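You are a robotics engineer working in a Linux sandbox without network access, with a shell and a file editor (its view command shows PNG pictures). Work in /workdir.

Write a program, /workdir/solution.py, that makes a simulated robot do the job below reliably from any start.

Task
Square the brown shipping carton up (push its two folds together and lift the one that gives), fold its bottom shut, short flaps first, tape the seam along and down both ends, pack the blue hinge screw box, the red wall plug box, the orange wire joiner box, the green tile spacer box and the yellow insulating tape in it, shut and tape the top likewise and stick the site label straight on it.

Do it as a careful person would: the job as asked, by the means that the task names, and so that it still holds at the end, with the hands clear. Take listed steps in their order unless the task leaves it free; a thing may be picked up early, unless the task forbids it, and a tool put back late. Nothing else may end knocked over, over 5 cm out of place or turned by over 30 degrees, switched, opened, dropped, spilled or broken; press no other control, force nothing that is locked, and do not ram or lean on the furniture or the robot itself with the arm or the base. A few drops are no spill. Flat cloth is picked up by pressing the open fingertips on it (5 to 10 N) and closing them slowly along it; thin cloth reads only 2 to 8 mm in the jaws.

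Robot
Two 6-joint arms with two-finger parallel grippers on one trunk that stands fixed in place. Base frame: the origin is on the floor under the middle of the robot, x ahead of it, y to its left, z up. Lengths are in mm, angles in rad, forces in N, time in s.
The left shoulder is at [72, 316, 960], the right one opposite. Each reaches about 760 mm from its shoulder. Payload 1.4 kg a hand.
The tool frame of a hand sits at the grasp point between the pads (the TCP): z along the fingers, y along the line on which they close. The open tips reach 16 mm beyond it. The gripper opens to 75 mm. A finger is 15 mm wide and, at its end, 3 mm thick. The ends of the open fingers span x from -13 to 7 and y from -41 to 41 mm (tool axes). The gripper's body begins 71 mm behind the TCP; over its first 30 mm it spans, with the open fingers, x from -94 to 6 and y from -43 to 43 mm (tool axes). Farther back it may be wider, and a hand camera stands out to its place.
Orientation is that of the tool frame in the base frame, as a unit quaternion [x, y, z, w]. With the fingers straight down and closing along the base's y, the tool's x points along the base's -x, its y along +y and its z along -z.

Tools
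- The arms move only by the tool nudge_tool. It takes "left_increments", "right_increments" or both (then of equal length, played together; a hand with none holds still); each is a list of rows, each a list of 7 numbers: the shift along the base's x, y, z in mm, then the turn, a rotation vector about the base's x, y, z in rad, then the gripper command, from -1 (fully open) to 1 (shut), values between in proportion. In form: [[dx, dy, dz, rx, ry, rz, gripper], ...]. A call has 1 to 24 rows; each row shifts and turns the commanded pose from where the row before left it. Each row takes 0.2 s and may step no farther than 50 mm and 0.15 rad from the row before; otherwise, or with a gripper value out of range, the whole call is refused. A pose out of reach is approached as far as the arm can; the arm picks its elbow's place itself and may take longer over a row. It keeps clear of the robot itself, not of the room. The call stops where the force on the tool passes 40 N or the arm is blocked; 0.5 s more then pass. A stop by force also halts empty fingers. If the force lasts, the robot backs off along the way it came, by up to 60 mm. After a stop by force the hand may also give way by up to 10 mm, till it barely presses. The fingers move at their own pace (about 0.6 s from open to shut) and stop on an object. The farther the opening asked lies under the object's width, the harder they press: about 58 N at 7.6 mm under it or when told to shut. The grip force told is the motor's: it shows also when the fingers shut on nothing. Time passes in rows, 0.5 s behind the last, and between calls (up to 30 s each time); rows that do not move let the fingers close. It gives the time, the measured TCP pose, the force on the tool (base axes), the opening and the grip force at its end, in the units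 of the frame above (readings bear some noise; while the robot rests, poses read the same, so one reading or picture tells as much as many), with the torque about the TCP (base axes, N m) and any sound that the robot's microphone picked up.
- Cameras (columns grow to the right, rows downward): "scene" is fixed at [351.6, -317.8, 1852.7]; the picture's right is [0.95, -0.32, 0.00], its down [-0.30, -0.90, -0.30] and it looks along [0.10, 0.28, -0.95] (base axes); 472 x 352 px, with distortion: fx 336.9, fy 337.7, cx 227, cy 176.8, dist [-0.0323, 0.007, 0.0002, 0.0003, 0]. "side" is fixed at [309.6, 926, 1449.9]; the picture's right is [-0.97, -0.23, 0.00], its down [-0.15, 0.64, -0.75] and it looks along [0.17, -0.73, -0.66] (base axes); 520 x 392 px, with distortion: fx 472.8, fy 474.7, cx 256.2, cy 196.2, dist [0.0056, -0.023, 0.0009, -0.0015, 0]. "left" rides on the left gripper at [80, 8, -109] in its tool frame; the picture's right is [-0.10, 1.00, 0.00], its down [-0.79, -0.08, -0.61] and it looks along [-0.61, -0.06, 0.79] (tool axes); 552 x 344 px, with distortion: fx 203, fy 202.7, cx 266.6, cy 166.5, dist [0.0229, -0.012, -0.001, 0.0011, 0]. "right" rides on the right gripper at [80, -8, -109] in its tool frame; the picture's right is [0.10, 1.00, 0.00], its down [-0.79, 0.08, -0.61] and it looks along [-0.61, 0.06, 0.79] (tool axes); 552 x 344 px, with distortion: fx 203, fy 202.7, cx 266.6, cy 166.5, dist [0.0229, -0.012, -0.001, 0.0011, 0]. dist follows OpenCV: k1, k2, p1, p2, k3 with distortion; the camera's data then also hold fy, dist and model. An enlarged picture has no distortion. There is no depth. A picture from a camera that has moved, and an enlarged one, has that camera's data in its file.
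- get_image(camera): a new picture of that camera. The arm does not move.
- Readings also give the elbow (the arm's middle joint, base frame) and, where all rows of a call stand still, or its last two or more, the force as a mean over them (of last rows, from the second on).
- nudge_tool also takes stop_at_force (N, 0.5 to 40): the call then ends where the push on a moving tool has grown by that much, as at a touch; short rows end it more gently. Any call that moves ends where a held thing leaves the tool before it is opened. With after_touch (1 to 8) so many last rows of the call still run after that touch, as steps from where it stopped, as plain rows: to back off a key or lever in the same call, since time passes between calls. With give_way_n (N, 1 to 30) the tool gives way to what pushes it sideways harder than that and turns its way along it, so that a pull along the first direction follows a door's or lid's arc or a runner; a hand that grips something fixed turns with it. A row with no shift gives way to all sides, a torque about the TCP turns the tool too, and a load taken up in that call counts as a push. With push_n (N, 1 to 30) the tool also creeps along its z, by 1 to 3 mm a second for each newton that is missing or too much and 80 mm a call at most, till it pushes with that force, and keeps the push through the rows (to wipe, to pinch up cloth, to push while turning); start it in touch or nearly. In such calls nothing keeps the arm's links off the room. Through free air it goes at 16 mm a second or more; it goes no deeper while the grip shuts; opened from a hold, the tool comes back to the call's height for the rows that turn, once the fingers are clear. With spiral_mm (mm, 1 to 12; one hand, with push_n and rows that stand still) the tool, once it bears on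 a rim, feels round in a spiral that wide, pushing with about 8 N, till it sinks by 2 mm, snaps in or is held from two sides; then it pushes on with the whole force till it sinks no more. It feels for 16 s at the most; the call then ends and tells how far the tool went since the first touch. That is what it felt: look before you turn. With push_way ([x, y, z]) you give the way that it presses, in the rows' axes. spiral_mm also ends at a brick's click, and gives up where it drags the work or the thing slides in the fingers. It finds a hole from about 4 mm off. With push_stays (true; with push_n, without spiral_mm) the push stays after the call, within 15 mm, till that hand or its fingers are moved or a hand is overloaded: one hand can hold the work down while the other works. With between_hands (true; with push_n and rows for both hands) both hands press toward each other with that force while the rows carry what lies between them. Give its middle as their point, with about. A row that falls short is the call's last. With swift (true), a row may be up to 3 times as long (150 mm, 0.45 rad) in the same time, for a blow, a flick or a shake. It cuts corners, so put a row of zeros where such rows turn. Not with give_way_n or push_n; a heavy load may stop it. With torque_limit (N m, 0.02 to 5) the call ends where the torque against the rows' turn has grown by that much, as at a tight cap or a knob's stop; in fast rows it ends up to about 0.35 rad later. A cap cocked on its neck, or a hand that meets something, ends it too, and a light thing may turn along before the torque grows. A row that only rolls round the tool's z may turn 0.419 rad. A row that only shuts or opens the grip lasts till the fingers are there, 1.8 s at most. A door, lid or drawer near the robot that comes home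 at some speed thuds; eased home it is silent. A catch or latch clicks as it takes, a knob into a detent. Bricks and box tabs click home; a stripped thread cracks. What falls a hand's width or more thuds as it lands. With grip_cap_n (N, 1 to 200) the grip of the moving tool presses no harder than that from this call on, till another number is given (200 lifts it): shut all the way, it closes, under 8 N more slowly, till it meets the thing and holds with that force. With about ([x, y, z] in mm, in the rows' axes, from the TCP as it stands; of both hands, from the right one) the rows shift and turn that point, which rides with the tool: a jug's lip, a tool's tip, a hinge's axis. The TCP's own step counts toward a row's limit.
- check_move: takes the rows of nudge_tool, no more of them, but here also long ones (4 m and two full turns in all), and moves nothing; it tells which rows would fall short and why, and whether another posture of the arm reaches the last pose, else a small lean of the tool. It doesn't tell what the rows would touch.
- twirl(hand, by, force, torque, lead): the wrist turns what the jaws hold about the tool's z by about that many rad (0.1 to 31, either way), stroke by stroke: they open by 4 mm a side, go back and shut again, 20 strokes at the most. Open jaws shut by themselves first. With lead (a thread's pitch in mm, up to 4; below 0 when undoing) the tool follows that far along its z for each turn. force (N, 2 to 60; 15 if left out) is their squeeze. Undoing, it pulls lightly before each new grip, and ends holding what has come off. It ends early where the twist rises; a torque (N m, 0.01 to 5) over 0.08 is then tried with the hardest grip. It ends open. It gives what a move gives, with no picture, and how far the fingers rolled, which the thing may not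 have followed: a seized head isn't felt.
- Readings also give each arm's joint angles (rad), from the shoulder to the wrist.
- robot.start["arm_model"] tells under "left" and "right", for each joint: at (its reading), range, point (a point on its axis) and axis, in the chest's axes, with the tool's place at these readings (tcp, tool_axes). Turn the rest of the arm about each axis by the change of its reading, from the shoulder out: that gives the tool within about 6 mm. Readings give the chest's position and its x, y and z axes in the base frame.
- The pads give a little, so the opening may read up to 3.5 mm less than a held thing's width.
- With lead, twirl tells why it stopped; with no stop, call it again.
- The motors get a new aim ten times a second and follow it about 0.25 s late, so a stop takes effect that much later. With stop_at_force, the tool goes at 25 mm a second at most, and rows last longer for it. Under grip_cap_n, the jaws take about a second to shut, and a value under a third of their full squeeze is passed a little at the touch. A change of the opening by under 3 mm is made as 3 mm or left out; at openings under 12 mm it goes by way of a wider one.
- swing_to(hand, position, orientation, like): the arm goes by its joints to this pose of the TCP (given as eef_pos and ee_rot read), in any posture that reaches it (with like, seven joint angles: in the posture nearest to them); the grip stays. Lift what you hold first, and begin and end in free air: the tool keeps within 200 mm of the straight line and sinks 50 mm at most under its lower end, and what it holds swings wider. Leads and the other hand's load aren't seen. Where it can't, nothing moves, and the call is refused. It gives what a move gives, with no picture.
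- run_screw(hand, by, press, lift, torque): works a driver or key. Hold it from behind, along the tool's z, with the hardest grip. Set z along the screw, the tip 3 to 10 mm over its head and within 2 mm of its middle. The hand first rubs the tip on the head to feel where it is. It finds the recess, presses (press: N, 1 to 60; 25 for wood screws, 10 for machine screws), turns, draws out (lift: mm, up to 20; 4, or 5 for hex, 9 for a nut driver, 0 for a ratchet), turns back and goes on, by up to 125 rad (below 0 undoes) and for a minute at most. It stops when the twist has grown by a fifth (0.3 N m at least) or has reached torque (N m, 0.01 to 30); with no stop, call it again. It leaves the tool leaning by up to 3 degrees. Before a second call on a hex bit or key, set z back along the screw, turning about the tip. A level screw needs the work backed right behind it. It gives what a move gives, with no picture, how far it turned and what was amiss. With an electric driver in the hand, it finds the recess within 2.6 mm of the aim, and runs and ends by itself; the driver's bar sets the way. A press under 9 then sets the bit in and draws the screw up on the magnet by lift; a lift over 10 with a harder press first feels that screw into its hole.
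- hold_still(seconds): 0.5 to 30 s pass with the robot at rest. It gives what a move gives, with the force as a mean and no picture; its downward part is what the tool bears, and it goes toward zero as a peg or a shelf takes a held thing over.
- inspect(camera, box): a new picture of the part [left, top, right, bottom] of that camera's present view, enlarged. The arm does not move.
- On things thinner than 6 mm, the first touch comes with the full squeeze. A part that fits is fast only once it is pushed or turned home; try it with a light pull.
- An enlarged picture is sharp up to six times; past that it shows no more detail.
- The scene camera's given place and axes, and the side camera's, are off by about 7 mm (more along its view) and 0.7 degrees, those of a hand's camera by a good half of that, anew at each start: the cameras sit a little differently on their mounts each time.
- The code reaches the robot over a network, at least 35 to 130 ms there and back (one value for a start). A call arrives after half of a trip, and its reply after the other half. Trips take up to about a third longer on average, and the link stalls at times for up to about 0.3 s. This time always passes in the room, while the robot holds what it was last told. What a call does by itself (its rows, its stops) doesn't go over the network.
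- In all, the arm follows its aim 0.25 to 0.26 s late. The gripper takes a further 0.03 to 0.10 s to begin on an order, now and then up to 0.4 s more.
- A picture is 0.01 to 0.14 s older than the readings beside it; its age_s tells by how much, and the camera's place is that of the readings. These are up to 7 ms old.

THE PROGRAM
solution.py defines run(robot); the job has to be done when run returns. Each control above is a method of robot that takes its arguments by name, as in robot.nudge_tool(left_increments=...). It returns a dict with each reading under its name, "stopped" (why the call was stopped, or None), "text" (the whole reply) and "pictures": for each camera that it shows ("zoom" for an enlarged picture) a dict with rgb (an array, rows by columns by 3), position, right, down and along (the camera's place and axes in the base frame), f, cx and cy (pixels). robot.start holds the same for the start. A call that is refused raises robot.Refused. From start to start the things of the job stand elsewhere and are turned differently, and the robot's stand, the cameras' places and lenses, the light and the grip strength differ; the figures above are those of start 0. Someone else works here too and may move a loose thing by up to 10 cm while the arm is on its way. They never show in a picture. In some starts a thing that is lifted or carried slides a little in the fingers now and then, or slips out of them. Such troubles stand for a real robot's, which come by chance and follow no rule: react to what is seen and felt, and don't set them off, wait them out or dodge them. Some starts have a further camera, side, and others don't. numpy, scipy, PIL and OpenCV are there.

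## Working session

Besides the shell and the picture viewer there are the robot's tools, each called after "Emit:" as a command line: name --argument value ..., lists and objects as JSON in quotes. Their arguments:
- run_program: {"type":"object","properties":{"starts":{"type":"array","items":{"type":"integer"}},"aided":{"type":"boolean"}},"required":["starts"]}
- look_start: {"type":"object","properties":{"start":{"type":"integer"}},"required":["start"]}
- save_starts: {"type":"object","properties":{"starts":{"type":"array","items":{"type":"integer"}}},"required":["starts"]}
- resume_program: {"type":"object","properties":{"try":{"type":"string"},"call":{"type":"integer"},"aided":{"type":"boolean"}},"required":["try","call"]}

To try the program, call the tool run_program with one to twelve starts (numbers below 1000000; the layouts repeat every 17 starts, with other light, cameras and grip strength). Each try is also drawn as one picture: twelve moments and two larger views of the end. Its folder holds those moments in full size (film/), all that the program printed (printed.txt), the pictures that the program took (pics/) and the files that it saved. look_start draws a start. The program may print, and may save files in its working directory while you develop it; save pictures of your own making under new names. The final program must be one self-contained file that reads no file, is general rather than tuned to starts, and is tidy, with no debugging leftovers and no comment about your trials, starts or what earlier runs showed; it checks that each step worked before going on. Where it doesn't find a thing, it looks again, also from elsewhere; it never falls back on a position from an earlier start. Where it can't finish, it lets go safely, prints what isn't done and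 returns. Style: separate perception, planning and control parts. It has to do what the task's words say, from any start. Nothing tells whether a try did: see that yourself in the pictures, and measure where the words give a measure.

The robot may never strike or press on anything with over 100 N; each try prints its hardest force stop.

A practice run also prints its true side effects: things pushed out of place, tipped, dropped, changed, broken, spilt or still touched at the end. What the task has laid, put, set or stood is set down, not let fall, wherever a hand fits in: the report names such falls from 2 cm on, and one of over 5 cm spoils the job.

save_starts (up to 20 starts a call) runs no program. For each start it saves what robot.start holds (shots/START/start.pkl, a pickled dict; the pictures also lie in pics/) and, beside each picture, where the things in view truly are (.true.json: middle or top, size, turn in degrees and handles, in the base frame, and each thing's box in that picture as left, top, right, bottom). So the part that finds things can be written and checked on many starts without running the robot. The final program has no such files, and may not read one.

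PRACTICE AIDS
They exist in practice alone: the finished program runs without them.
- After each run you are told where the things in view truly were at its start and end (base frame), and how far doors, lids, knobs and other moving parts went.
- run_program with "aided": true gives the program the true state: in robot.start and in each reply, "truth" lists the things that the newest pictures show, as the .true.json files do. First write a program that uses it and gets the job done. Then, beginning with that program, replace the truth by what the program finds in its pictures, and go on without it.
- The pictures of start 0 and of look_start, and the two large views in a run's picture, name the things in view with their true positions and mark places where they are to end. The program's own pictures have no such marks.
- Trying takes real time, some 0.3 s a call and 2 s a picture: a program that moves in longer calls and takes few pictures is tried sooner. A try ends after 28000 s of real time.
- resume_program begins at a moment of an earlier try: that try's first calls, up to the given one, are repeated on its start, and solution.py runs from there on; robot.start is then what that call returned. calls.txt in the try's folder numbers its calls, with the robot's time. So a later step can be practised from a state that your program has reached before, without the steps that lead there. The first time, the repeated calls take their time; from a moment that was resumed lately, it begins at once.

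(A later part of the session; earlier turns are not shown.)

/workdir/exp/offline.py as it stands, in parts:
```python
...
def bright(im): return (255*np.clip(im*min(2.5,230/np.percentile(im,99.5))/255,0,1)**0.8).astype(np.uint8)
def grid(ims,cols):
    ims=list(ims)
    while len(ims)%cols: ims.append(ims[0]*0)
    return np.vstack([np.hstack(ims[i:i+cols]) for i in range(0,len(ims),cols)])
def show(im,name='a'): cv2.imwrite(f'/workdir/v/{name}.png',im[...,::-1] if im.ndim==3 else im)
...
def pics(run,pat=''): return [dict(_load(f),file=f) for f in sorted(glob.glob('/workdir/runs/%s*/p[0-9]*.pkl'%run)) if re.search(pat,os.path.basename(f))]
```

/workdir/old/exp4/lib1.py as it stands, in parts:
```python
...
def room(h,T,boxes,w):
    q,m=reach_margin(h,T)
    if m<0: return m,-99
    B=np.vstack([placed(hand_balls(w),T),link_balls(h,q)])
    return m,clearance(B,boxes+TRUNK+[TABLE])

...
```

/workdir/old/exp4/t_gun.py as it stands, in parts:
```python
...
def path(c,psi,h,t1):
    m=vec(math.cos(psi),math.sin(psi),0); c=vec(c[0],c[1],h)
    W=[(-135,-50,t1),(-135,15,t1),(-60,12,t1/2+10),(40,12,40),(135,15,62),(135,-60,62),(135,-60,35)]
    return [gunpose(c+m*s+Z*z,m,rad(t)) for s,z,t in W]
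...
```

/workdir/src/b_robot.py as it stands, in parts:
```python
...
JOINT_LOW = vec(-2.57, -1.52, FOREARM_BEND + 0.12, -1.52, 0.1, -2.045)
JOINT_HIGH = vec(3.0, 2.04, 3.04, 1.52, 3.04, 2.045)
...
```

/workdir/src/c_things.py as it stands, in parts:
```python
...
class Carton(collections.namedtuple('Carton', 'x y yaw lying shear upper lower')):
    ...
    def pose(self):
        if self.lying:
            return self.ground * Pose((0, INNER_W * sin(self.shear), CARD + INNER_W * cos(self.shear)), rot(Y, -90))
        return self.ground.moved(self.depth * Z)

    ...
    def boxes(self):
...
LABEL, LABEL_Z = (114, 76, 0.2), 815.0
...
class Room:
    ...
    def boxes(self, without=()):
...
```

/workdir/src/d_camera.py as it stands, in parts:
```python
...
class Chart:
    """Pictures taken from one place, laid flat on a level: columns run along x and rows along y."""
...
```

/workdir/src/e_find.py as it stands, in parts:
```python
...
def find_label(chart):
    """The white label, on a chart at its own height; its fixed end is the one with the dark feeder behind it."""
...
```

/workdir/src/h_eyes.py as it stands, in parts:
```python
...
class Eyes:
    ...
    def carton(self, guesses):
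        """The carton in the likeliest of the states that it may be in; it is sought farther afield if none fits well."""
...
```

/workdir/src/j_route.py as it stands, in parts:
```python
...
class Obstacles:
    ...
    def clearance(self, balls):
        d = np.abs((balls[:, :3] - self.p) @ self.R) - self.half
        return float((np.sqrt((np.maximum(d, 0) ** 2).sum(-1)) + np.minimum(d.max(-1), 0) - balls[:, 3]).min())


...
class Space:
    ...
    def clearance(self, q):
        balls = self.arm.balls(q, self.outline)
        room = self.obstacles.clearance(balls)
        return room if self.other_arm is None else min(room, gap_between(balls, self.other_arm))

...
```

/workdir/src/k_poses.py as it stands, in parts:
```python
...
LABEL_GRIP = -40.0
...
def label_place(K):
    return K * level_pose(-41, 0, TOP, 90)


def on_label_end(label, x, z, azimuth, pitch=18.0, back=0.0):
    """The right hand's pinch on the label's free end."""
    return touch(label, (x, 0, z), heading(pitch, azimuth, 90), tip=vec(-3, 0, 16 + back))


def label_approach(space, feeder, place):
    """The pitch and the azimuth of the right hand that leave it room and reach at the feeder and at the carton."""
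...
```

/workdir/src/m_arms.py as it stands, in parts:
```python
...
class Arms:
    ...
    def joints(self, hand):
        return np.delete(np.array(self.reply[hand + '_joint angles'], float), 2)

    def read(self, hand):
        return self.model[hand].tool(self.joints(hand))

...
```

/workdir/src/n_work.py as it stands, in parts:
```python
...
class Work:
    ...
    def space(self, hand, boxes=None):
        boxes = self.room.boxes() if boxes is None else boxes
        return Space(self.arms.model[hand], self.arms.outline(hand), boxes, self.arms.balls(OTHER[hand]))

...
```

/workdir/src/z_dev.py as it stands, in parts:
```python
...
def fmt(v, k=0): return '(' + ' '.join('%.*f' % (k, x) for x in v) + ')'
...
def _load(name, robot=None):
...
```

```bash
cd /workdir && awk -v s=26 '/^== /{on=($2==s)} on' runs/078_start32/log.txt | sed 's/ | S.*//' | cut -c1-170 | head -30; cat exp/offline.py | head -40; ls runs/078_start32 | head -30 | tr '\n' ' '
```

```text
== 26 sticking the label on (resume at 886, t=1165)
#890 sight_label:4 R(246 -566 915) e(-1 -1 5) F(0 0 1) w75.0
#893 stick_label:5 L(283 514 1069) e(-4 -3 1) F(1 1 -1) w0.0 R(245 -567 912) e(-2 -2 2) F(0 1 -0) w30.0
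   !! TROUBLE at stick_label:7 the right hand does not reach there
   !! step failed: the right hand does not reach there
#895 wait:1
#897 recover:5 L(281 512 1070) e(-1 -1 2) F(1 1 1) w0.0 R(245 -567 912) e(-1 -0 -0) F(-1 2 -1) w30.0
#899 recover:6 R(244 -568 913) e(-1 -1 1) F(0 0 0) w45.0
#901 recover:10 R(284 -519 1063) e(-1 -8 -3) F(-2 1 -2) w45.0
   SEEN S(438 -23) y1.4 s2 (90 90 90 90)  TRUE S(436 -24) y2.0 s1 (90 90 90 90) fits (1.22) 1 1.22
== 26 sticking the label on (resume at 901, t=1177)
#905 sight_label:4 R(361 -527 956) e(-1 -2 1) F(1 -1 1) w45.0
#908 stick_label:5 L(281 512 1070) e(-1 -1 2) F(-0 0 0) w0.0 R(361 -526 955) e(0 -1 -0) F(-0 -1 0) w30.0
#910 stick_label:7 R(347 -547 835) e(15 -14 7) F(1 0 1) w30.0
#912 stick_label:7 R(333 -536 829) e(1 -3 1) F(0 -1 2) w30.0
#914 stick_label:8 R(333 -533 828) e(2 -4 1) F(0 -1 1) w30.0
#916 stick_label:9 R(363 -537 815) e(0 -3 1) F(-0 0 2) w30.0
#918 stick_label:10 R(366 -538 825) e(3 -3 12) F(-3 0 4) w0.2
#920 stick_label:11 R(364 -538 923) e(-0 0 -2) F(0 -1 -0) w0.2
#922 stick_label:14 R(399 -54 936) e(2 -4 0) F(-3 0 1) w0.2
#924 stick_label:15 R(395 -49 932) e(0 -4 -4) F(3 -1 0) w0.2
#926 stick_label:15 R(396 -49 935) e(-1 -3 -4) F(-2 0 -1) w0.2
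#928 stick_label:15 R(397 -49 936) e(-0 -2 -4) F(0 -1 0) w0.2
#930 stick_label:18 R(399 -63 862) e(1 -1 3) F(0 1 0) w0.2
#932 stick_label:23 L(394 20 892) e(-2 -1 6) F(-1 1 -0) w0.0
#934 stick_label:24 L(393 -0 862) e(-4 -1 -4) F(-2 2 -1) w0.0
#936 stick_label:25 L(385 -13 848) e(-13 7 1) F(-3 3 17) w0.0
#938 stick_label:26 R(399 -62 860) e(1 -1 1) F(-0 1 0) w14.2
#940 stick_label:27 R(398 -144 882) e(-1 -0 -4) F(0 0 -1) w14.2
#942 stick_label:28 L(392 -19 859) e(-6 0 -6) F(-1 0 -1) w0.0
import glob,pickle,json,sys,os
for f in sorted(glob.glob('/workdir/src/[a-y]_*.py')): exec(compile(open(f).read(),f,'exec'))
np.set_printoptions(precision=1,suppress=True,linewidth=200)
def start(s): return pickle.load(open(f'/workdir/shots/{s}/start.pkl','rb'))
def truth(s):
    T={}
    for f in glob.glob(f'/workdir/shots/{s}/pics/*.true.json'):
        for t in json.load(open(f))['things']: T[t['name'].replace('brown shipping ','')]=t
    return T
def rundir(n): return glob.glob('/workdir/runs/%03d_*'%n)[0]
def bright(im): return (255*np.clip(im*min(2.5,230/np.percentile(im,99.5))/255,0,1)**0.8).astype(np.uint8)
def grid(ims,cols):
    ims=list(ims)
    while len(ims)%cols: ims.append(ims[0]*0)
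    return np.vstack([np.hstack(ims[i:i+cols]) for i in range(0,len(ims),cols)])
def show(im,name='a'): cv2.imwrite(f'/workdir/v/{name}.png',im[...,::-1] if im.ndim==3 else im)
def snaps(n,pat=''):
    return [pickle.load(open(f,'rb')) for f in sorted(glob.glob(rundir(n)+'/s[0-9]*%s*.pkl'%pat))]
def rpose(rd,h): return Pose(rd[h+'_eef_pos'],Rotation.from_quat(rd[h+'_ee_rot']).as_matrix())
def draw_balls(im,v,B,k=1,col=(0,255,0)):
    uv=v.project(B[:,:3]); d=(v.pose.inv()*B[:,:3])[:,2]
    for (a,b),dd,r in zip(uv,d,B[:,3]):
        if dd>10: cv2.circle(im,(int((a+.5)*k),int((b+.5)*k)),max(1,int(k*r*v.K[0,0]/dd)),col,1)

def snaps2(n,s,pat=''):
    return [pickle.load(open(f,'rb')) for f in sorted(glob.glob('/workdir/runs/%03d_start%d/s[0-9]*%s*.pkl'%(n,s,pat)))]
def draw_boxes(v,boxes,hidden=None,k=2,col=(0,255,0),im=None):
    if im is None: im=cv2.resize(bright(v.rgb),None,fx=k,fy=k,interpolation=cv2.INTER_CUBIC)
    P=box_edges(boxes,14); ok=in_sight(v.pose.p,P[:,2],boxes,hidden)
    for u in (v.project(P[ok,2])+.5)*k-.5: cv2.circle(im,(int(u[0]*8),int(u[1]*8)),8,col,-1,cv2.LINE_AA,3)
    return im
_src=open('/workdir/src/z_dev.py').read()
exec(_src[_src.index('def _load'):_src.index('def _key')]); exec(_src[_src.index('def fmt'):_src.index('def where')]); exec(_src[_src.index('def true_carton'):_src.index('class Spy')])
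def pics(run,pat=''): return [dict(_load(f),file=f) for f in sorted(glob.glob('/workdir/runs/%s*/p[0-9]*.pkl'%run)) if re.search(pat,os.path.basename(f))]
calls.txt ck_0.0_11836.pkl ck_106.2_10290.pkl ck_1165.0_10355.pkl ck_1177.2_10378.pkl ck_1253.2_10375.pkl ck_176.8_10337.pkl ck_207.6_10318.pkl ck_233.9_10335.pkl ck_261.5_10377.pkl ck_287.2_10334.pkl ck_307.6_10366.pkl ck_364.6_10324.pkl ck_516.2_9058.pkl ck_641.0_10324.pkl ck_673.0_10321.pkl ck_70.4_12735.pkl ck_701.5_10344.pkl ck_736.5_10346.pkl ck_771.2_10353.pkl ck_812.1_10382.pkl ck_848.5_10352.pkl ck_883.5_10353.pkl ck_913.8_10344.pkl ck_940.4_10322.pkl ck_998.5_10329.pkl film film.png hist.pkl log.txt 
```

```bash
cd /workdir && export OMP_NUM_THREADS=1 && cat > exp/t24.py <<'E'
exec(open('/workdir/exp/offline.py').read())
for run in sys.argv[1:]:
    cks=[_load(f) for f in sorted(glob.glob('runs/%s/ck_*.pkl'%run),key=os.path.getmtime)]
    for i,n,w,T,_ in cks:
        if i!=26: continue
        f=w.room.feeder; place=label_place(w.room.carton.pose); sp=w.space('right', w.room.boxes(without=('feeder','carton')))
        pitch,az=label_approach(sp,f,place)
        print(run,'feeder',fmt(f.p),'%.0f'%f.yaw,'->',pitch,az)
        for p,a in [(pitch,az)]+list(itertools.product((18,30,45),(-40,-20,0,20,50,70))):
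            poses=[on_label_end(f,LABEL_GRIP,z,a,p,back) for z,back in ((0,35),(0,0),(110,0))]+[on_label_end(place,x,z,a,p) for x,z in ((-27,90),(-40,9),(-120,40))]
            s=''
            for P in poses:
                q=sp.arm.joints(P); m=np.minimum(q-JOINT_LOW,JOINT_HIGH-q); s+=' j%d %5.2f c%4.0f|'%(m.argmin(),m.min(),sp.clearance(q))
            print('  ',p,a,s)
        break
E
python3 exp/t24.py 078_start32 078_start33 | cut -c1-150
```

```text
078_start32 feeder (404 -550 815) -19 -> 22 10
   22 10  j2  0.43 c  38| j2  0.50 c  38| j2  0.55 c  73| j4  0.27 c  57| j4  0.27 c  48| j3  0.15 c  45|
   18 -40  j3 -0.32 c -32| j3 -0.22 c -12| j2  0.18 c  41| j2  0.43 c  73| j3  0.28 c  62| j2  0.37 c  69|
   18 -20  j3 -0.37 c -60| j3 -0.24 c -35| j2  0.20 c  31| j4  0.49 c  71| j4  0.46 c  61| j4  0.28 c  67|
   18 0  j3  0.07 c  -9| j3  0.08 c   6| j2  0.37 c  54| j4  0.24 c  64| j4  0.23 c  55| j4  0.21 c  53|
   18 20  j4  0.33 c  48| j4  0.40 c  37| j4  0.40 c  71| j3 -0.04 c  40| j3  0.11 c  31| j3 -0.31 c  30|
   18 50  j4  0.24 c  36| j4  0.21 c  37| j4  0.21 c  53| j3 -0.97 c   6| j3 -0.84 c  -4| j3 -0.97 c   0|
   18 70  j3 -0.67 c -11| j3 -0.33 c   7| j3 -0.57 c  22| j3 -1.07 c   4| j3 -0.95 c  -6| j3 -1.03 c  -1|
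   30 -40  j2  0.13 c   5| j5  0.18 c   8| j5  0.18 c  72| j2  0.60 c  73| j2  0.47 c  69| j2  0.50 c  73|
   30 -20  j2  0.13 c -13| j2  0.26 c  -8| j2  0.37 c  73| j4  0.64 c  72| j4  0.61 c  66| j4  0.48 c  69|
   30 0  j2  0.33 c  24| j2  0.42 c  30| j2  0.53 c  73| j4  0.45 c  65| j4  0.44 c  59| j4  0.41 c  59|
   30 20  j4  0.52 c  58| j4  0.57 c  41| j4  0.57 c  72| j3  0.14 c  48| j3  0.34 c  42| j3 -0.02 c  42|
   30 50  j4  0.42 c  47| j4  0.41 c  41| j4  0.41 c  58| j3 -0.77 c  13| j3 -0.64 c   2| j3 -0.79 c   7|
   30 70  j3 -0.14 c  22| j3  0.05 c  26| j3 -0.26 c  36| j3 -0.90 c  10| j3 -0.78 c   0| j3 -0.88 c   5|
   45 -40  j5  0.10 c  70| j5  0.13 c  47| j5  0.13 c  73| j5  0.79 c  73| j2  0.68 c  71| j2  0.71 c  73|
   45 -20  j2  0.37 c  60| j2  0.44 c  47| j5  0.51 c  73| j4  0.86 c  72| j4  0.84 c  68| j4  0.74 c  70|
   45 0  j2  0.54 c  72| j2  0.59 c  47| j2  0.78 c  73| j3  0.70 c  66| j4  0.70 c  61| j3  0.63 c  63|
   45 20  j4  0.78 c  69| j4  0.80 c  47| j4  0.80 c  72| j3  0.20 c  53| j3  0.45 c  49| j3  0.19 c  52|
   45 50  j3  0.65 c  55| j4  0.67 c  47| j3  0.43 c  62| j3 -0.58 c  20| j3 -0.45 c   9| j3 -0.44 c  25|
   45 70  j3  0.15 c  39| j3  0.31 c  40| j3 -0.04 c  47| j3 -0.71 c  17| j3 -0.59 c   7| j3 -0.71 c  13|
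078_start33 feeder (445 -466 815) 1 -> 18 10
   18 10  j4  0.41 c  48| j4  0.49 c  37| j4  0.50 c  70| j4  0.24 c  55| j4  0.24 c  45| j3  0.15 c  42|
   18 -40  j3 -0.47 c -42| j3 -0.31 c -15| j2  0.14 c  38| j2  0.46 c  70| j3  0.27 c  60| j2  0.36 c  67|
   18 -20  j3 -0.29 c -49| j3 -0.18 c -21| j2  0.21 c  37| j4  0.58 c  68| j4  0.55 c  59| j4  0.36 c  65|
   18 0  j3  0.32 c   6| j3  0.24 c  22| j2  0.43 c  67| j4  0.30 c  62| j4  0.28 c  54| j4  0.24 c  54|
   18 20  j4  0.30 c  48| j4  0.36 c  37| j4  0.36 c  68| j3  0.05 c  39| j3  0.20 c  31| j3 -0.26 c  29|
   18 50  j3  0.05 c  26| j3  0.27 c  30| j3 -0.00 c  44| j3 -0.97 c   4| j3 -0.84 c  -6| j3 -0.97 c  -1|
   18 70  j3 -0.75 c -14| j3 -0.56 c  -5| j3 -0.82 c   8| j3 -1.08 c   1| j3 -0.96 c  -8| j3 -1.04 c  -3|
   30 -40  j2  0.07 c  -1| j2  0.19 c   8| j2  0.32 c  69| j2  0.62 c  71| j2  0.50 c  67| j2  0.49 c  70|
   30 -20  j2  0.15 c  -5| j2  0.26 c   5| j2  0.38 c  70| j4  0.72 c  69| j4  0.69 c  64| j4  0.55 c  67|
   30 0  j2  0.41 c  43| j2  0.47 c  41| j2  0.59 c  71| j4  0.50 c  63| j4  0.49 c  57| j4  0.45 c  58|
   30 20  j4  0.51 c  58| j4  0.55 c  41| j4  0.55 c  69| j3  0.19 c  46| j3  0.40 c  40| j3  0.03 c  41|
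   30 50  j3  0.32 c  40| j4  0.49 c  41| j3  0.19 c  52| j3 -0.76 c  11| j3 -0.63 c   0| j3 -0.79 c   5|
   30 70  j3 -0.34 c  11| j3 -0.13 c  18| j3 -0.45 c  28| j3 -0.91 c   8| j3 -0.78 c  -2| j3 -0.89 c   3|
   45 -40  j5  0.30 c  70| j5  0.32 c  47| j5  0.31 c  70| j5  0.79 c  71| j2  0.71 c  69| j2  0.71 c  71|
   45 -20  j2  0.38 c  69| j2  0.44 c  47| j2  0.65 c  71| j4  0.92 c  69| j4  0.90 c  66| j4  0.80 c  68|
   45 0  j2  0.60 c  70| j2  0.63 c  47| j2  0.82 c  71| j3  0.72 c  63| j4  0.75 c  59| j3  0.68 c  61|
   45 20  j4  0.78 c  65| j4  0.80 c  47| j4  0.80 c  69| j3  0.22 c  50| j3  0.47 c  47| j3  0.22 c  50|
   45 50  j3  0.48 c  50| j3  0.63 c  47| j3  0.28 c  57| j3 -0.57 c  18| j3 -0.44 c   7| j3 -0.48 c  21|
   45 70  j3  0.02 c  33| j3  0.18 c  35| j3 -0.18 c  42| j3 -0.71 c  15| j3 -0.59 c   5| j3 -0.71 c  10|
```

```bash
cd /workdir && export OMP_NUM_THREADS=1 && sed -n '/^def find_label/,/^$/p' src/e_find.py; cat > exp/t25.py <<'E'
exec(open('/workdir/exp/offline.py').read())
ims=[]
for run in sys.argv[1:]:
    for p in pics(run,'sight_label'):
        aimed=p['room'].feeder; view=p['view']
        ch=Chart([view], aimed.p[:2] - 200, aimed.p[:2] + 200, LABEL_Z, step=1.0); found=find_label(ch); t=p['truth'].get('site label')
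        print(p['file'][-42:],'aimed',fmt(aimed.p),'%.0f'%aimed.yaw,'found',fmt(found.pose.p),'%.0f %.2f'%(found.pose.yaw,found.misfit),'true',fmt(t['centre']),t['yaw']+90)
        ims.append(bright(view.rgb))
show(grid(ims[:6],2))
E
rm -f v/a.png; python3 exp/t25.py 078_start32 078_start33 078_start27 078_start22 078_start25 078_start26 078_start28| cut -c1-170
```

```text
def find_label(chart):
    """The white label, on a chart at its own height; its fixed end is the one with the dark feeder behind it."""
    blue, area = cv2.GaussianBlur(chart.rgb[..., 2], (0, 0), 0.8), LABEL[0] * LABEL[1]
    patches = [p for level in range(70, 250, 15) for p in chart.patches(blue > level, 0.6 * area, close=4, thin=7)]
    patches = sorted(patches, key=lambda p: abs(cv2.contourArea(p) - area))[:8]
    found = best_of(chart.fit([(corners(vec(*LABEL) - (3, 3, 0)), p)], Pose(chart.z * Z), [long_way(p)]) for p in patches)
    if found.pose is None:
        return found
    beside = np.array([[x, y, 0] for x in (48, 56, 64) for y in (-48, 48)] + [[70, y, 0] for y in (-25, 0, 25)])
    ways = [found.pose, found.pose * Pose(R=rot(Z, 180))]
    pixels = [(((way * beside)[:, :2] - chart.low) / chart.step).astype(int).clip(0, np.array(blue.shape[::-1]) - 1) for way in ways]
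    return Sighting(ways[int(np.argmin([chart.hsv[p[:, 1], p[:, 0], 2].mean() for p in pixels]))], found.misfit)

ns/078_start32/p0891_sight_label_right.pkl aimed (404 -550 815) -19 found (400 -554 815) 161 0.86 true (403 -553 815) -19.0
ns/078_start32/p0906_sight_label_right.pkl aimed (400 -554 815) 161 found (402 -552 815) -19 0.86 true (403 -553 815) -19.0
ns/078_start33/p0925_sight_label_right.pkl aimed (445 -466 815) 1 found (447 -465 815) -179 0.82 true (440 -465 815) 0.0
ns/078_start33/p0940_sight_label_right.pkl aimed (447 -465 815) -179 found (445 -469 815) -1 0.71 true (440 -465 815) 0.0
ns/078_start27/p0913_sight_label_right.pkl aimed (371 -536 815) -26 found (371 -535 815) 155 0.89 true (373 -534 815) -25.0
ns/078_start27/p0928_sight_label_right.pkl aimed (371 -535 815) 155 found (370 -534 815) -25 0.89 true (373 -534 815) -25.0
ns/078_start22/p0870_sight_label_right.pkl aimed (295 -518 815) 1 found (292 -515 815) 1 1.24 true (290 -515 815) 0.0
ns/078_start25/p0783_sight_label_right.pkl aimed (392 -518 815) -1 found (392 -518 815) -1 0.62 true (390 -515 815) 0.0
ns/078_start26/p0886_sight_label_right.pkl aimed (447 -506 815) 10 found (448 -510 815) 10 0.79 true (450 -507 815) 12.0
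ns/078_start28/p0788_sight_label_right.pkl aimed (335 -516 815) -1 found (335 -517 815) -1 0.70 true (340 -515 815) 0.0
```

```bash
cd /workdir && cat src/e_find.py src/c_things.py
```

```text
# ======================================================================================
# PERCEPTION: things on the table, by their coloured outlines
# ======================================================================================
Sighting = collections.namedtuple('Sighting', 'pose misfit')
NOT_SEEN = Sighting(None, math.inf)
WELL_SEEN = 3.0  # misfit in mm up to which a sighting is trusted


def best_of(fits):
    return min((Sighting(*f) for f in fits), key=lambda s: s.misfit, default=NOT_SEEN)


def long_way(patch):
    _, (a, b), angle = cv2.minAreaRect(patch)
    return angle if a > b else angle + 90


def find_goods(chart, goods):
    """Tries the full colour and a paler one, for faces that glare."""
    (length, width, height), (low, high, saturation) = goods.size, goods.colour
    shape = np.vstack([ring((0, 0, s * height / 2), length / 2) for s in (-1, 1)]) if goods.round else corners(goods.size)
    patches = [p for share in (1, 0.75) for p in chart.patches(chart.coloured(low, high, share * saturation), 0.3 * length * width)[:5]]
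    return best_of(chart.fit([(shape, p)], Pose((TABLE_Z + height / 2) * Z), long_way(p) + (vec(0) if goods.round else vec(0, -35, 35, 90)))
                   for p in patches if cv2.contourArea(p) < 4.5 * length * width)


def shows_goods(view, carton, goods):
    """Whether a thing's colour shows inside the open carton."""
    chart = Chart([view], carton.pose.p[:2] - 130, carton.pose.p[:2] + 130, TABLE_Z + 45)
    patches = chart.patches(chart.coloured(*goods.colour), 0.15 * goods.size[0] * goods.size[1])
    return any(carton.covers(np.append(patch.mean(0), 0)) for patch in patches)


def find_gun_by_hub(chart):
    """The gun that lies on its plate, by its red handle and its red hub, which may glare."""
    low, high, saturation = GUN_RED
    fits = []
    for share in (1, 0.7, 0.4):
        for handle, hub in itertools.permutations(chart.patches(chart.coloured(low, high, share * saturation), 1500, close=1.5)[:6], 2):
            way = np.subtract(cv2.minAreaRect(hub)[0], cv2.minAreaRect(handle)[0])
            if 0.7 < norm(way) / norm(HUB[:2]) < 1.6:
                pairs = [(corners(HANDLE), handle), (ring(HUB, HUB_RADIUS), hub)]
                fits.append(chart.fit(pairs, Pose(GUN_Z * Z), [deg(math.atan2(way[1], way[0])) - 11]))
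    return best_of(fits)


def handles_and_rolls(chart):
    """Pairs of a red and a brown patch that lie as near each other as the gun's handle and its roll; glare may pale either."""
    def patches(colour, share, area, close):
        return chart.patches(chart.coloured(*colour[:2], share * colour[2]), area, close=close)[:4]

    return [(handle, roll) for share in (1.1, 0.95, 0.8, 0.68)
            for handle, roll in itertools.product(patches(GUN_RED, min(share, 0.9), 1300, 1.5), patches(TAPE_BROWN, share, 3500, 7))
            if cv2.contourArea(roll) < 16000 and cdist(along_outline(handle), along_outline(roll)).min() < 45]


def find_fallen_gun(chart):
    """The gun on any of its four sides, by its handle and its roll."""
    def fit(handle, roll, rest):
        way = along_outline(roll).mean(0) - along_outline(handle).mean(0)
        toward = deg(math.atan2(way[1], way[0]))
        start = level_pose(*handle.mean(0), 0, toward + wrap(long_way(handle) - toward, 180))
        for _ in range(3):
            start = start.moved(np.append(along_outline(handle).mean(0) - chart.shadow((start * rest).p), 0))
        return chart.fit_partly(zip(GUN_OUTLINES, (handle, roll)), lambda x: start * level_pose(x[0], x[1], 0, x[2]) * rest)

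    return best_of(fit(*pair, resting_gun(roll)) for pair in handles_and_rolls(chart) for roll in (-90, 0, 90, 180))


def find_gun(chart):
    found = find_gun_by_hub(chart)
    return found if found.misfit < WELL_SEEN else best_of([found, find_fallen_gun(chart)])


def find_held_gun(chart, expected):
    """The gun seen edge on; it can have slid and turned only in the plane between the fingers."""
    return best_of(chart.fit_partly(zip(GUN_OUTLINES, pair), lambda x: expected * Pose((x[0], 0, x[1]), rot(Y, x[2])))
                   for pair in handles_and_rolls(chart))


def find_label(chart):
    """The white label, on a chart at its own height; its fixed end is the one with the dark feeder behind it."""
    blue, area = cv2.GaussianBlur(chart.rgb[..., 2], (0, 0), 0.8), LABEL[0] * LABEL[1]
    patches = [p for level in range(70, 250, 15) for p in chart.patches(blue > level, 0.6 * area, close=4, thin=7)]
    patches = sorted(patches, key=lambda p: abs(cv2.contourArea(p) - area))[:8]
    found = best_of(chart.fit([(corners(vec(*LABEL) - (3, 3, 0)), p)], Pose(chart.z * Z), [long_way(p)]) for p in patches)
    if found.pose is None:
        return found
    beside = np.array([[x, y, 0] for x in (48, 56, 64) for y in (-48, 48)] + [[70, y, 0] for y in (-25, 0, 25)])
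    ways = [found.pose, found.pose * Pose(R=rot(Z, 180))]
    pixels = [(((way * beside)[:, :2] - chart.low) / chart.step).astype(int).clip(0, np.array(blue.shape[::-1]) - 1) for way in ways]
    return Sighting(ways[int(np.argmin([chart.hsv[p[:, 1], p[:, 0], 2].mean() for p in pixels]))], found.misfit)


def find_board(chart):
    """The middle of the white instruction board's foot, x pointing behind it."""
    blue = chart.rgb[..., 2]
    table, fits = np.median(blue[chart.coloured(8, 35, 30)]), []
    for level in (1.2, 1.35, 1.5, 1.7):
        for patch in chart.patches((blue > level * table) & (chart.points[..., 0] > 480), 25000, close=6, thin=16):
            outline = cv2.approxPolyDP(patch, 5, True)[:, 0].astype(float)
            sides = [(a, b) for a, b in zip(outline, np.roll(outline, 1, 0)) if abs(b[1] - a[1]) > 200]
            for a, b in sorted(sides, key=lambda s: s[0][0] + s[1][0])[:1]:
                yaw = wrap(deg(math.atan2(a[0] - b[0], b[1] - a[1])), 180)
                fits.append((level_pose(*(a + b) / 2, TABLE_Z, yaw), abs(norm(b - a) - 405) / 15))
    return best_of(fits)


def tape_cells(K, hand):
    """Middles of the 20 mm lengths of tape that a hand's half of the carton needs: along the seam, and down the end."""
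    s = SIDE[hand]
    return K * np.array([(0, s * y, TOP) for y in range(10, 120, 20)]), K * np.array([(0, s * END, TOP - z) for z in (12, 30, 48)])


def shows_tape(view, K, cells):
    """Whether every cell differs in hue or gloss from the bare card to either side of it."""
    along = unit(cells[1] - cells[0])

    def colours(across):
        points = cells[:, None] + np.array([x * K.R[:, 0] + t * along for x in across for t in (-3, 0, 3)])
        return np.median(np.log(view.sample(points)[0] + 5.0), 1)

    red, green, blue = (colours((-15, -12, -9, 9, 12, 15)) - (colours((34, 37, 40)) + colours((-34, -37, -40))) / 2).T
    return bool(np.all(np.abs(red - green) + 0.5 * np.abs(green - blue) + 0.25 * np.abs(green) > 0.06))


# ======================================================================================
# MODELS: the things of the job
# ======================================================================================
TABLE_Z = 740.0
TABLE = Box(Pose((600, 0, TABLE_Z - 50)), (900, 2000, 100))

CARD = 3.5                            # thickness of the carton's board
INNER_L, INNER_W = 120.0, 85.0        # from the carton's middle to the inside of its walls
LONG_HINGE, SHORT_HINGE = 51.0, 47.0  # from the carton's middle to the flap creases
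FLAP, TAPE = 86.0, 48.0               # their widths
HALF_L, HALF_W = INNER_L + CARD / 2, INNER_W + CARD / 2
TOP, END, FLANK = LONG_HINGE + CARD / 2, INNER_L + CARD, INNER_W + CARD
NEAR, FAR, LEFT, RIGHT = range(4)     # the walls and their flaps
INWARD = (X, -X, -Y, Y)
UP, FOLDED = (0, 0, 0, 0), (90, 90, 90, 90)
FLAT = -88.0                          # shear of the carton that is not yet squared up


class Carton(collections.namedtuple('Carton', 'x y yaw lying shear upper lower')):
    """The carton, resting at x, y. Its frame has x across the seam, y along it and z toward the upper flaps.

    The upper flaps are those that are worked on. Lying, the carton rests on its near wall and has them
    toward the robot. Shear is the slant of the short walls.
    """

    def but(self, **changes):
        return self._replace(**changes)

    def with_flaps(self, angles):
        return self.but(upper=tuple(angles.get(flap, angle) for flap, angle in enumerate(self.upper)))

    @property
    def depth(self):
        """From the middle down to the lower end."""
        return TOP if self.lower == FOLDED else LONG_HINGE + FLAP - 1

    @property
    def ground(self):
        return level_pose(self.x, self.y, TABLE_Z, self.yaw)

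    @property
    def pose(self):
        if self.lying:
            return self.ground * Pose((0, INNER_W * sin(self.shear), CARD + INNER_W * cos(self.shear)), rot(Y, -90))
        return self.ground.moved(self.depth * Z)

    def covers(self, point):
        """Whether a point is in the standing carton, or straight over or under it."""
        return bool(np.all(np.abs(self.ground.inv() * point)[:2] < (FLANK, END)))

    def boxes(self):
        pose, across, boxes = self.pose, rot(Z, self.shear) @ X, []
        walls = ((-INNER_W * across, -X, INNER_L, LONG_HINGE), (INNER_W * across, X, INNER_L, LONG_HINGE),
                 (INNER_L * Y, np.cross(Z, across), INNER_W, SHORT_HINGE), (-INNER_L * Y, np.cross(across, Z), INNER_W, SHORT_HINGE))
        for (middle, out, span, hinge), upper, lower in zip(walls, self.upper, self.lower):
            wall = pose * Pose(middle + out * CARD / 2, np.column_stack([out, np.cross(Z, out), Z]))
            boxes.append(Box(wall, (CARD, 2 * (span + CARD * cos(self.shear)), 2 * hinge)))
            for up, angle in ((1, upper), (-1, lower)):
                boxes.append(Box(wall * Pose(up * hinge * Z, rot(Y, -up * angle)) * Pose(up * FLAP / 2 * Z), (CARD, 2 * span - 5, FLAP)))
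        return boxes

    def tape(self):
        """Thin boxes for the tape that keeps a shut end shut."""
        parts = [((0, 0, TOP), (TAPE, 2 * END, 2))] + [((0, s * END, TOP - 30), (TAPE, 2, 60)) for s in (-1, 1)]
        shut = [up for up, flaps in ((1, self.upper), (-1, self.lower)) if flaps == FOLDED]
        return [Box(self.pose * Pose(vec(1, 1, up) * middle), size) for up in shut for middle, size in parts]


Goods = collections.namedtuple('Goods', 'name size colour round')  # a colour is (hue from, hue to, least saturation)
GOODS = (Goods('blue hinge screw box', (90, 52, 38), (105, 125, 100), False),
         Goods('red wall plug box', (95, 55, 40), (-10, 4, 100), False),
         Goods('orange wire joiner box', (75, 48, 36), (5, 16, 135), False),
         Goods('green tile spacer box', (85, 54, 34), (50, 95, 60), False),
         Goods('yellow insulating tape', (56, 56, 19), (18, 36, 135), True))

# The tape gun's frame sits in the middle of its handle: x toward the roller, z along the roll's axis.
GUN_Z, GUN_WEIGHT, GUN_RED, TAPE_BROWN = 769.0, 3.9, (-8, 7, 100), (9, 22, 135)
HANDLE, HUB, HUB_RADIUS = (130, 22, 24), vec(123, 25.5, 26), 36.0
ROLLER, GUN_MASS_CENTRE, GUN_TOE = vec(231, -34, 0), vec(111, 14, 0), vec(241, -1, -29)
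GUN_OUTLINES = (np.vstack([corners(vec(*HANDLE) - cut) for cut in ((0, 6, 6), (6, 0, 6), (6, 6, 0))] + [corners((15, 22, 0)) + (57, 0, -26)]),
                np.vstack([ring((*at[:2], z), radius) for at, radius in ((HUB, 50.5), (ROLLER, 14)) for z in (-24, 24)]))  # handle, tape
GUN_HULL = np.vstack([*GUN_OUTLINES, ring((*HUB[:2], 27), 10), GUN_TOE, (55, -11, -29), (55, 35, -29), (150, 48, -29), (236, -38, -29)])
GUN_BALLS = np.vstack([beads((-60, 0, 0), (60, 0, 0), 13, 12), beads(ROLLER - 20 * Z, ROLLER + 20 * Z, 12, 10),
                       beads((211, -26, -27), (66, 0, -27), 6, 12)] +
                      [np.column_stack([ring((*HUB[:2], z), 43)[::2], np.full(16, 14)]) for z in (-14, 14)])
GUN_HELD = Pose((23, 0, 13), rot(Y, -18))  # about how it hangs in the right hand's tool frame

# The label's frame has x along it, away from the free end that overhangs the feeder.
LABEL, LABEL_Z = (114, 76, 0.2), 815.0


def resting_gun(roll, slope=None):
    """The gun on the table under the origin, rolled about its handle; unrolled, it lies on its plate."""
    slope = np.interp(wrap(roll), (-180, -90, 0, 90, 180), (3.7, 20.7, 0, 6.7, 3.7)) if slope is None else slope
    R = rot(Y, -slope) @ rot(X, roll)
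    return Pose((TABLE_Z - (GUN_HULL @ R[2]).min()) * Z, R)


def roll_of(gun):
    return 90 * round(deg(math.atan2(gun.R[2, 1], gun.R[2, 2])) / 90)


class Room:
    """Where the things were last seen; packed goods in the carton's frame. What is in a hand or not yet found is left out."""

    def __init__(self):
        self.carton = self.gun = self.feeder = self.board = None
        self.goods, self.packed = {}, {}

    def boxes(self, without=()):
        boxes = [Box(pose, goods.size) for goods, pose in self.goods.items() if goods not in without]
        if self.carton and 'carton' not in without:
            boxes += self.carton.boxes() + [Box(self.carton.pose * pose, goods.size) for goods, pose in self.packed.items()]
        if self.gun and 'gun' not in without:
            boxes += [] if 'handle' in without else [Box(self.gun, HANDLE)]
            boxes += [Box(self.gun * Pose((152, -14, 0)), (182, 66, 58)), Box(self.gun * Pose((63, 12, -27)), (22, 48, 4))]
            boxes += [Box(self.gun * level_pose(*HUB[:2], 0, yaw), (110, 44, 58)) for yaw in (0, 45, 90, 135)]
        if self.feeder and 'feeder' not in without:
            boxes.append(Box(self.feeder * Pose((28, 0, -39)), (120, 118, 75)))
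        if self.board:
            boxes.append(Box(self.board * Pose(R=rot(Y, 30)) * Pose((10, 0, 150)), (20, 440, 300)))
        return boxes
```

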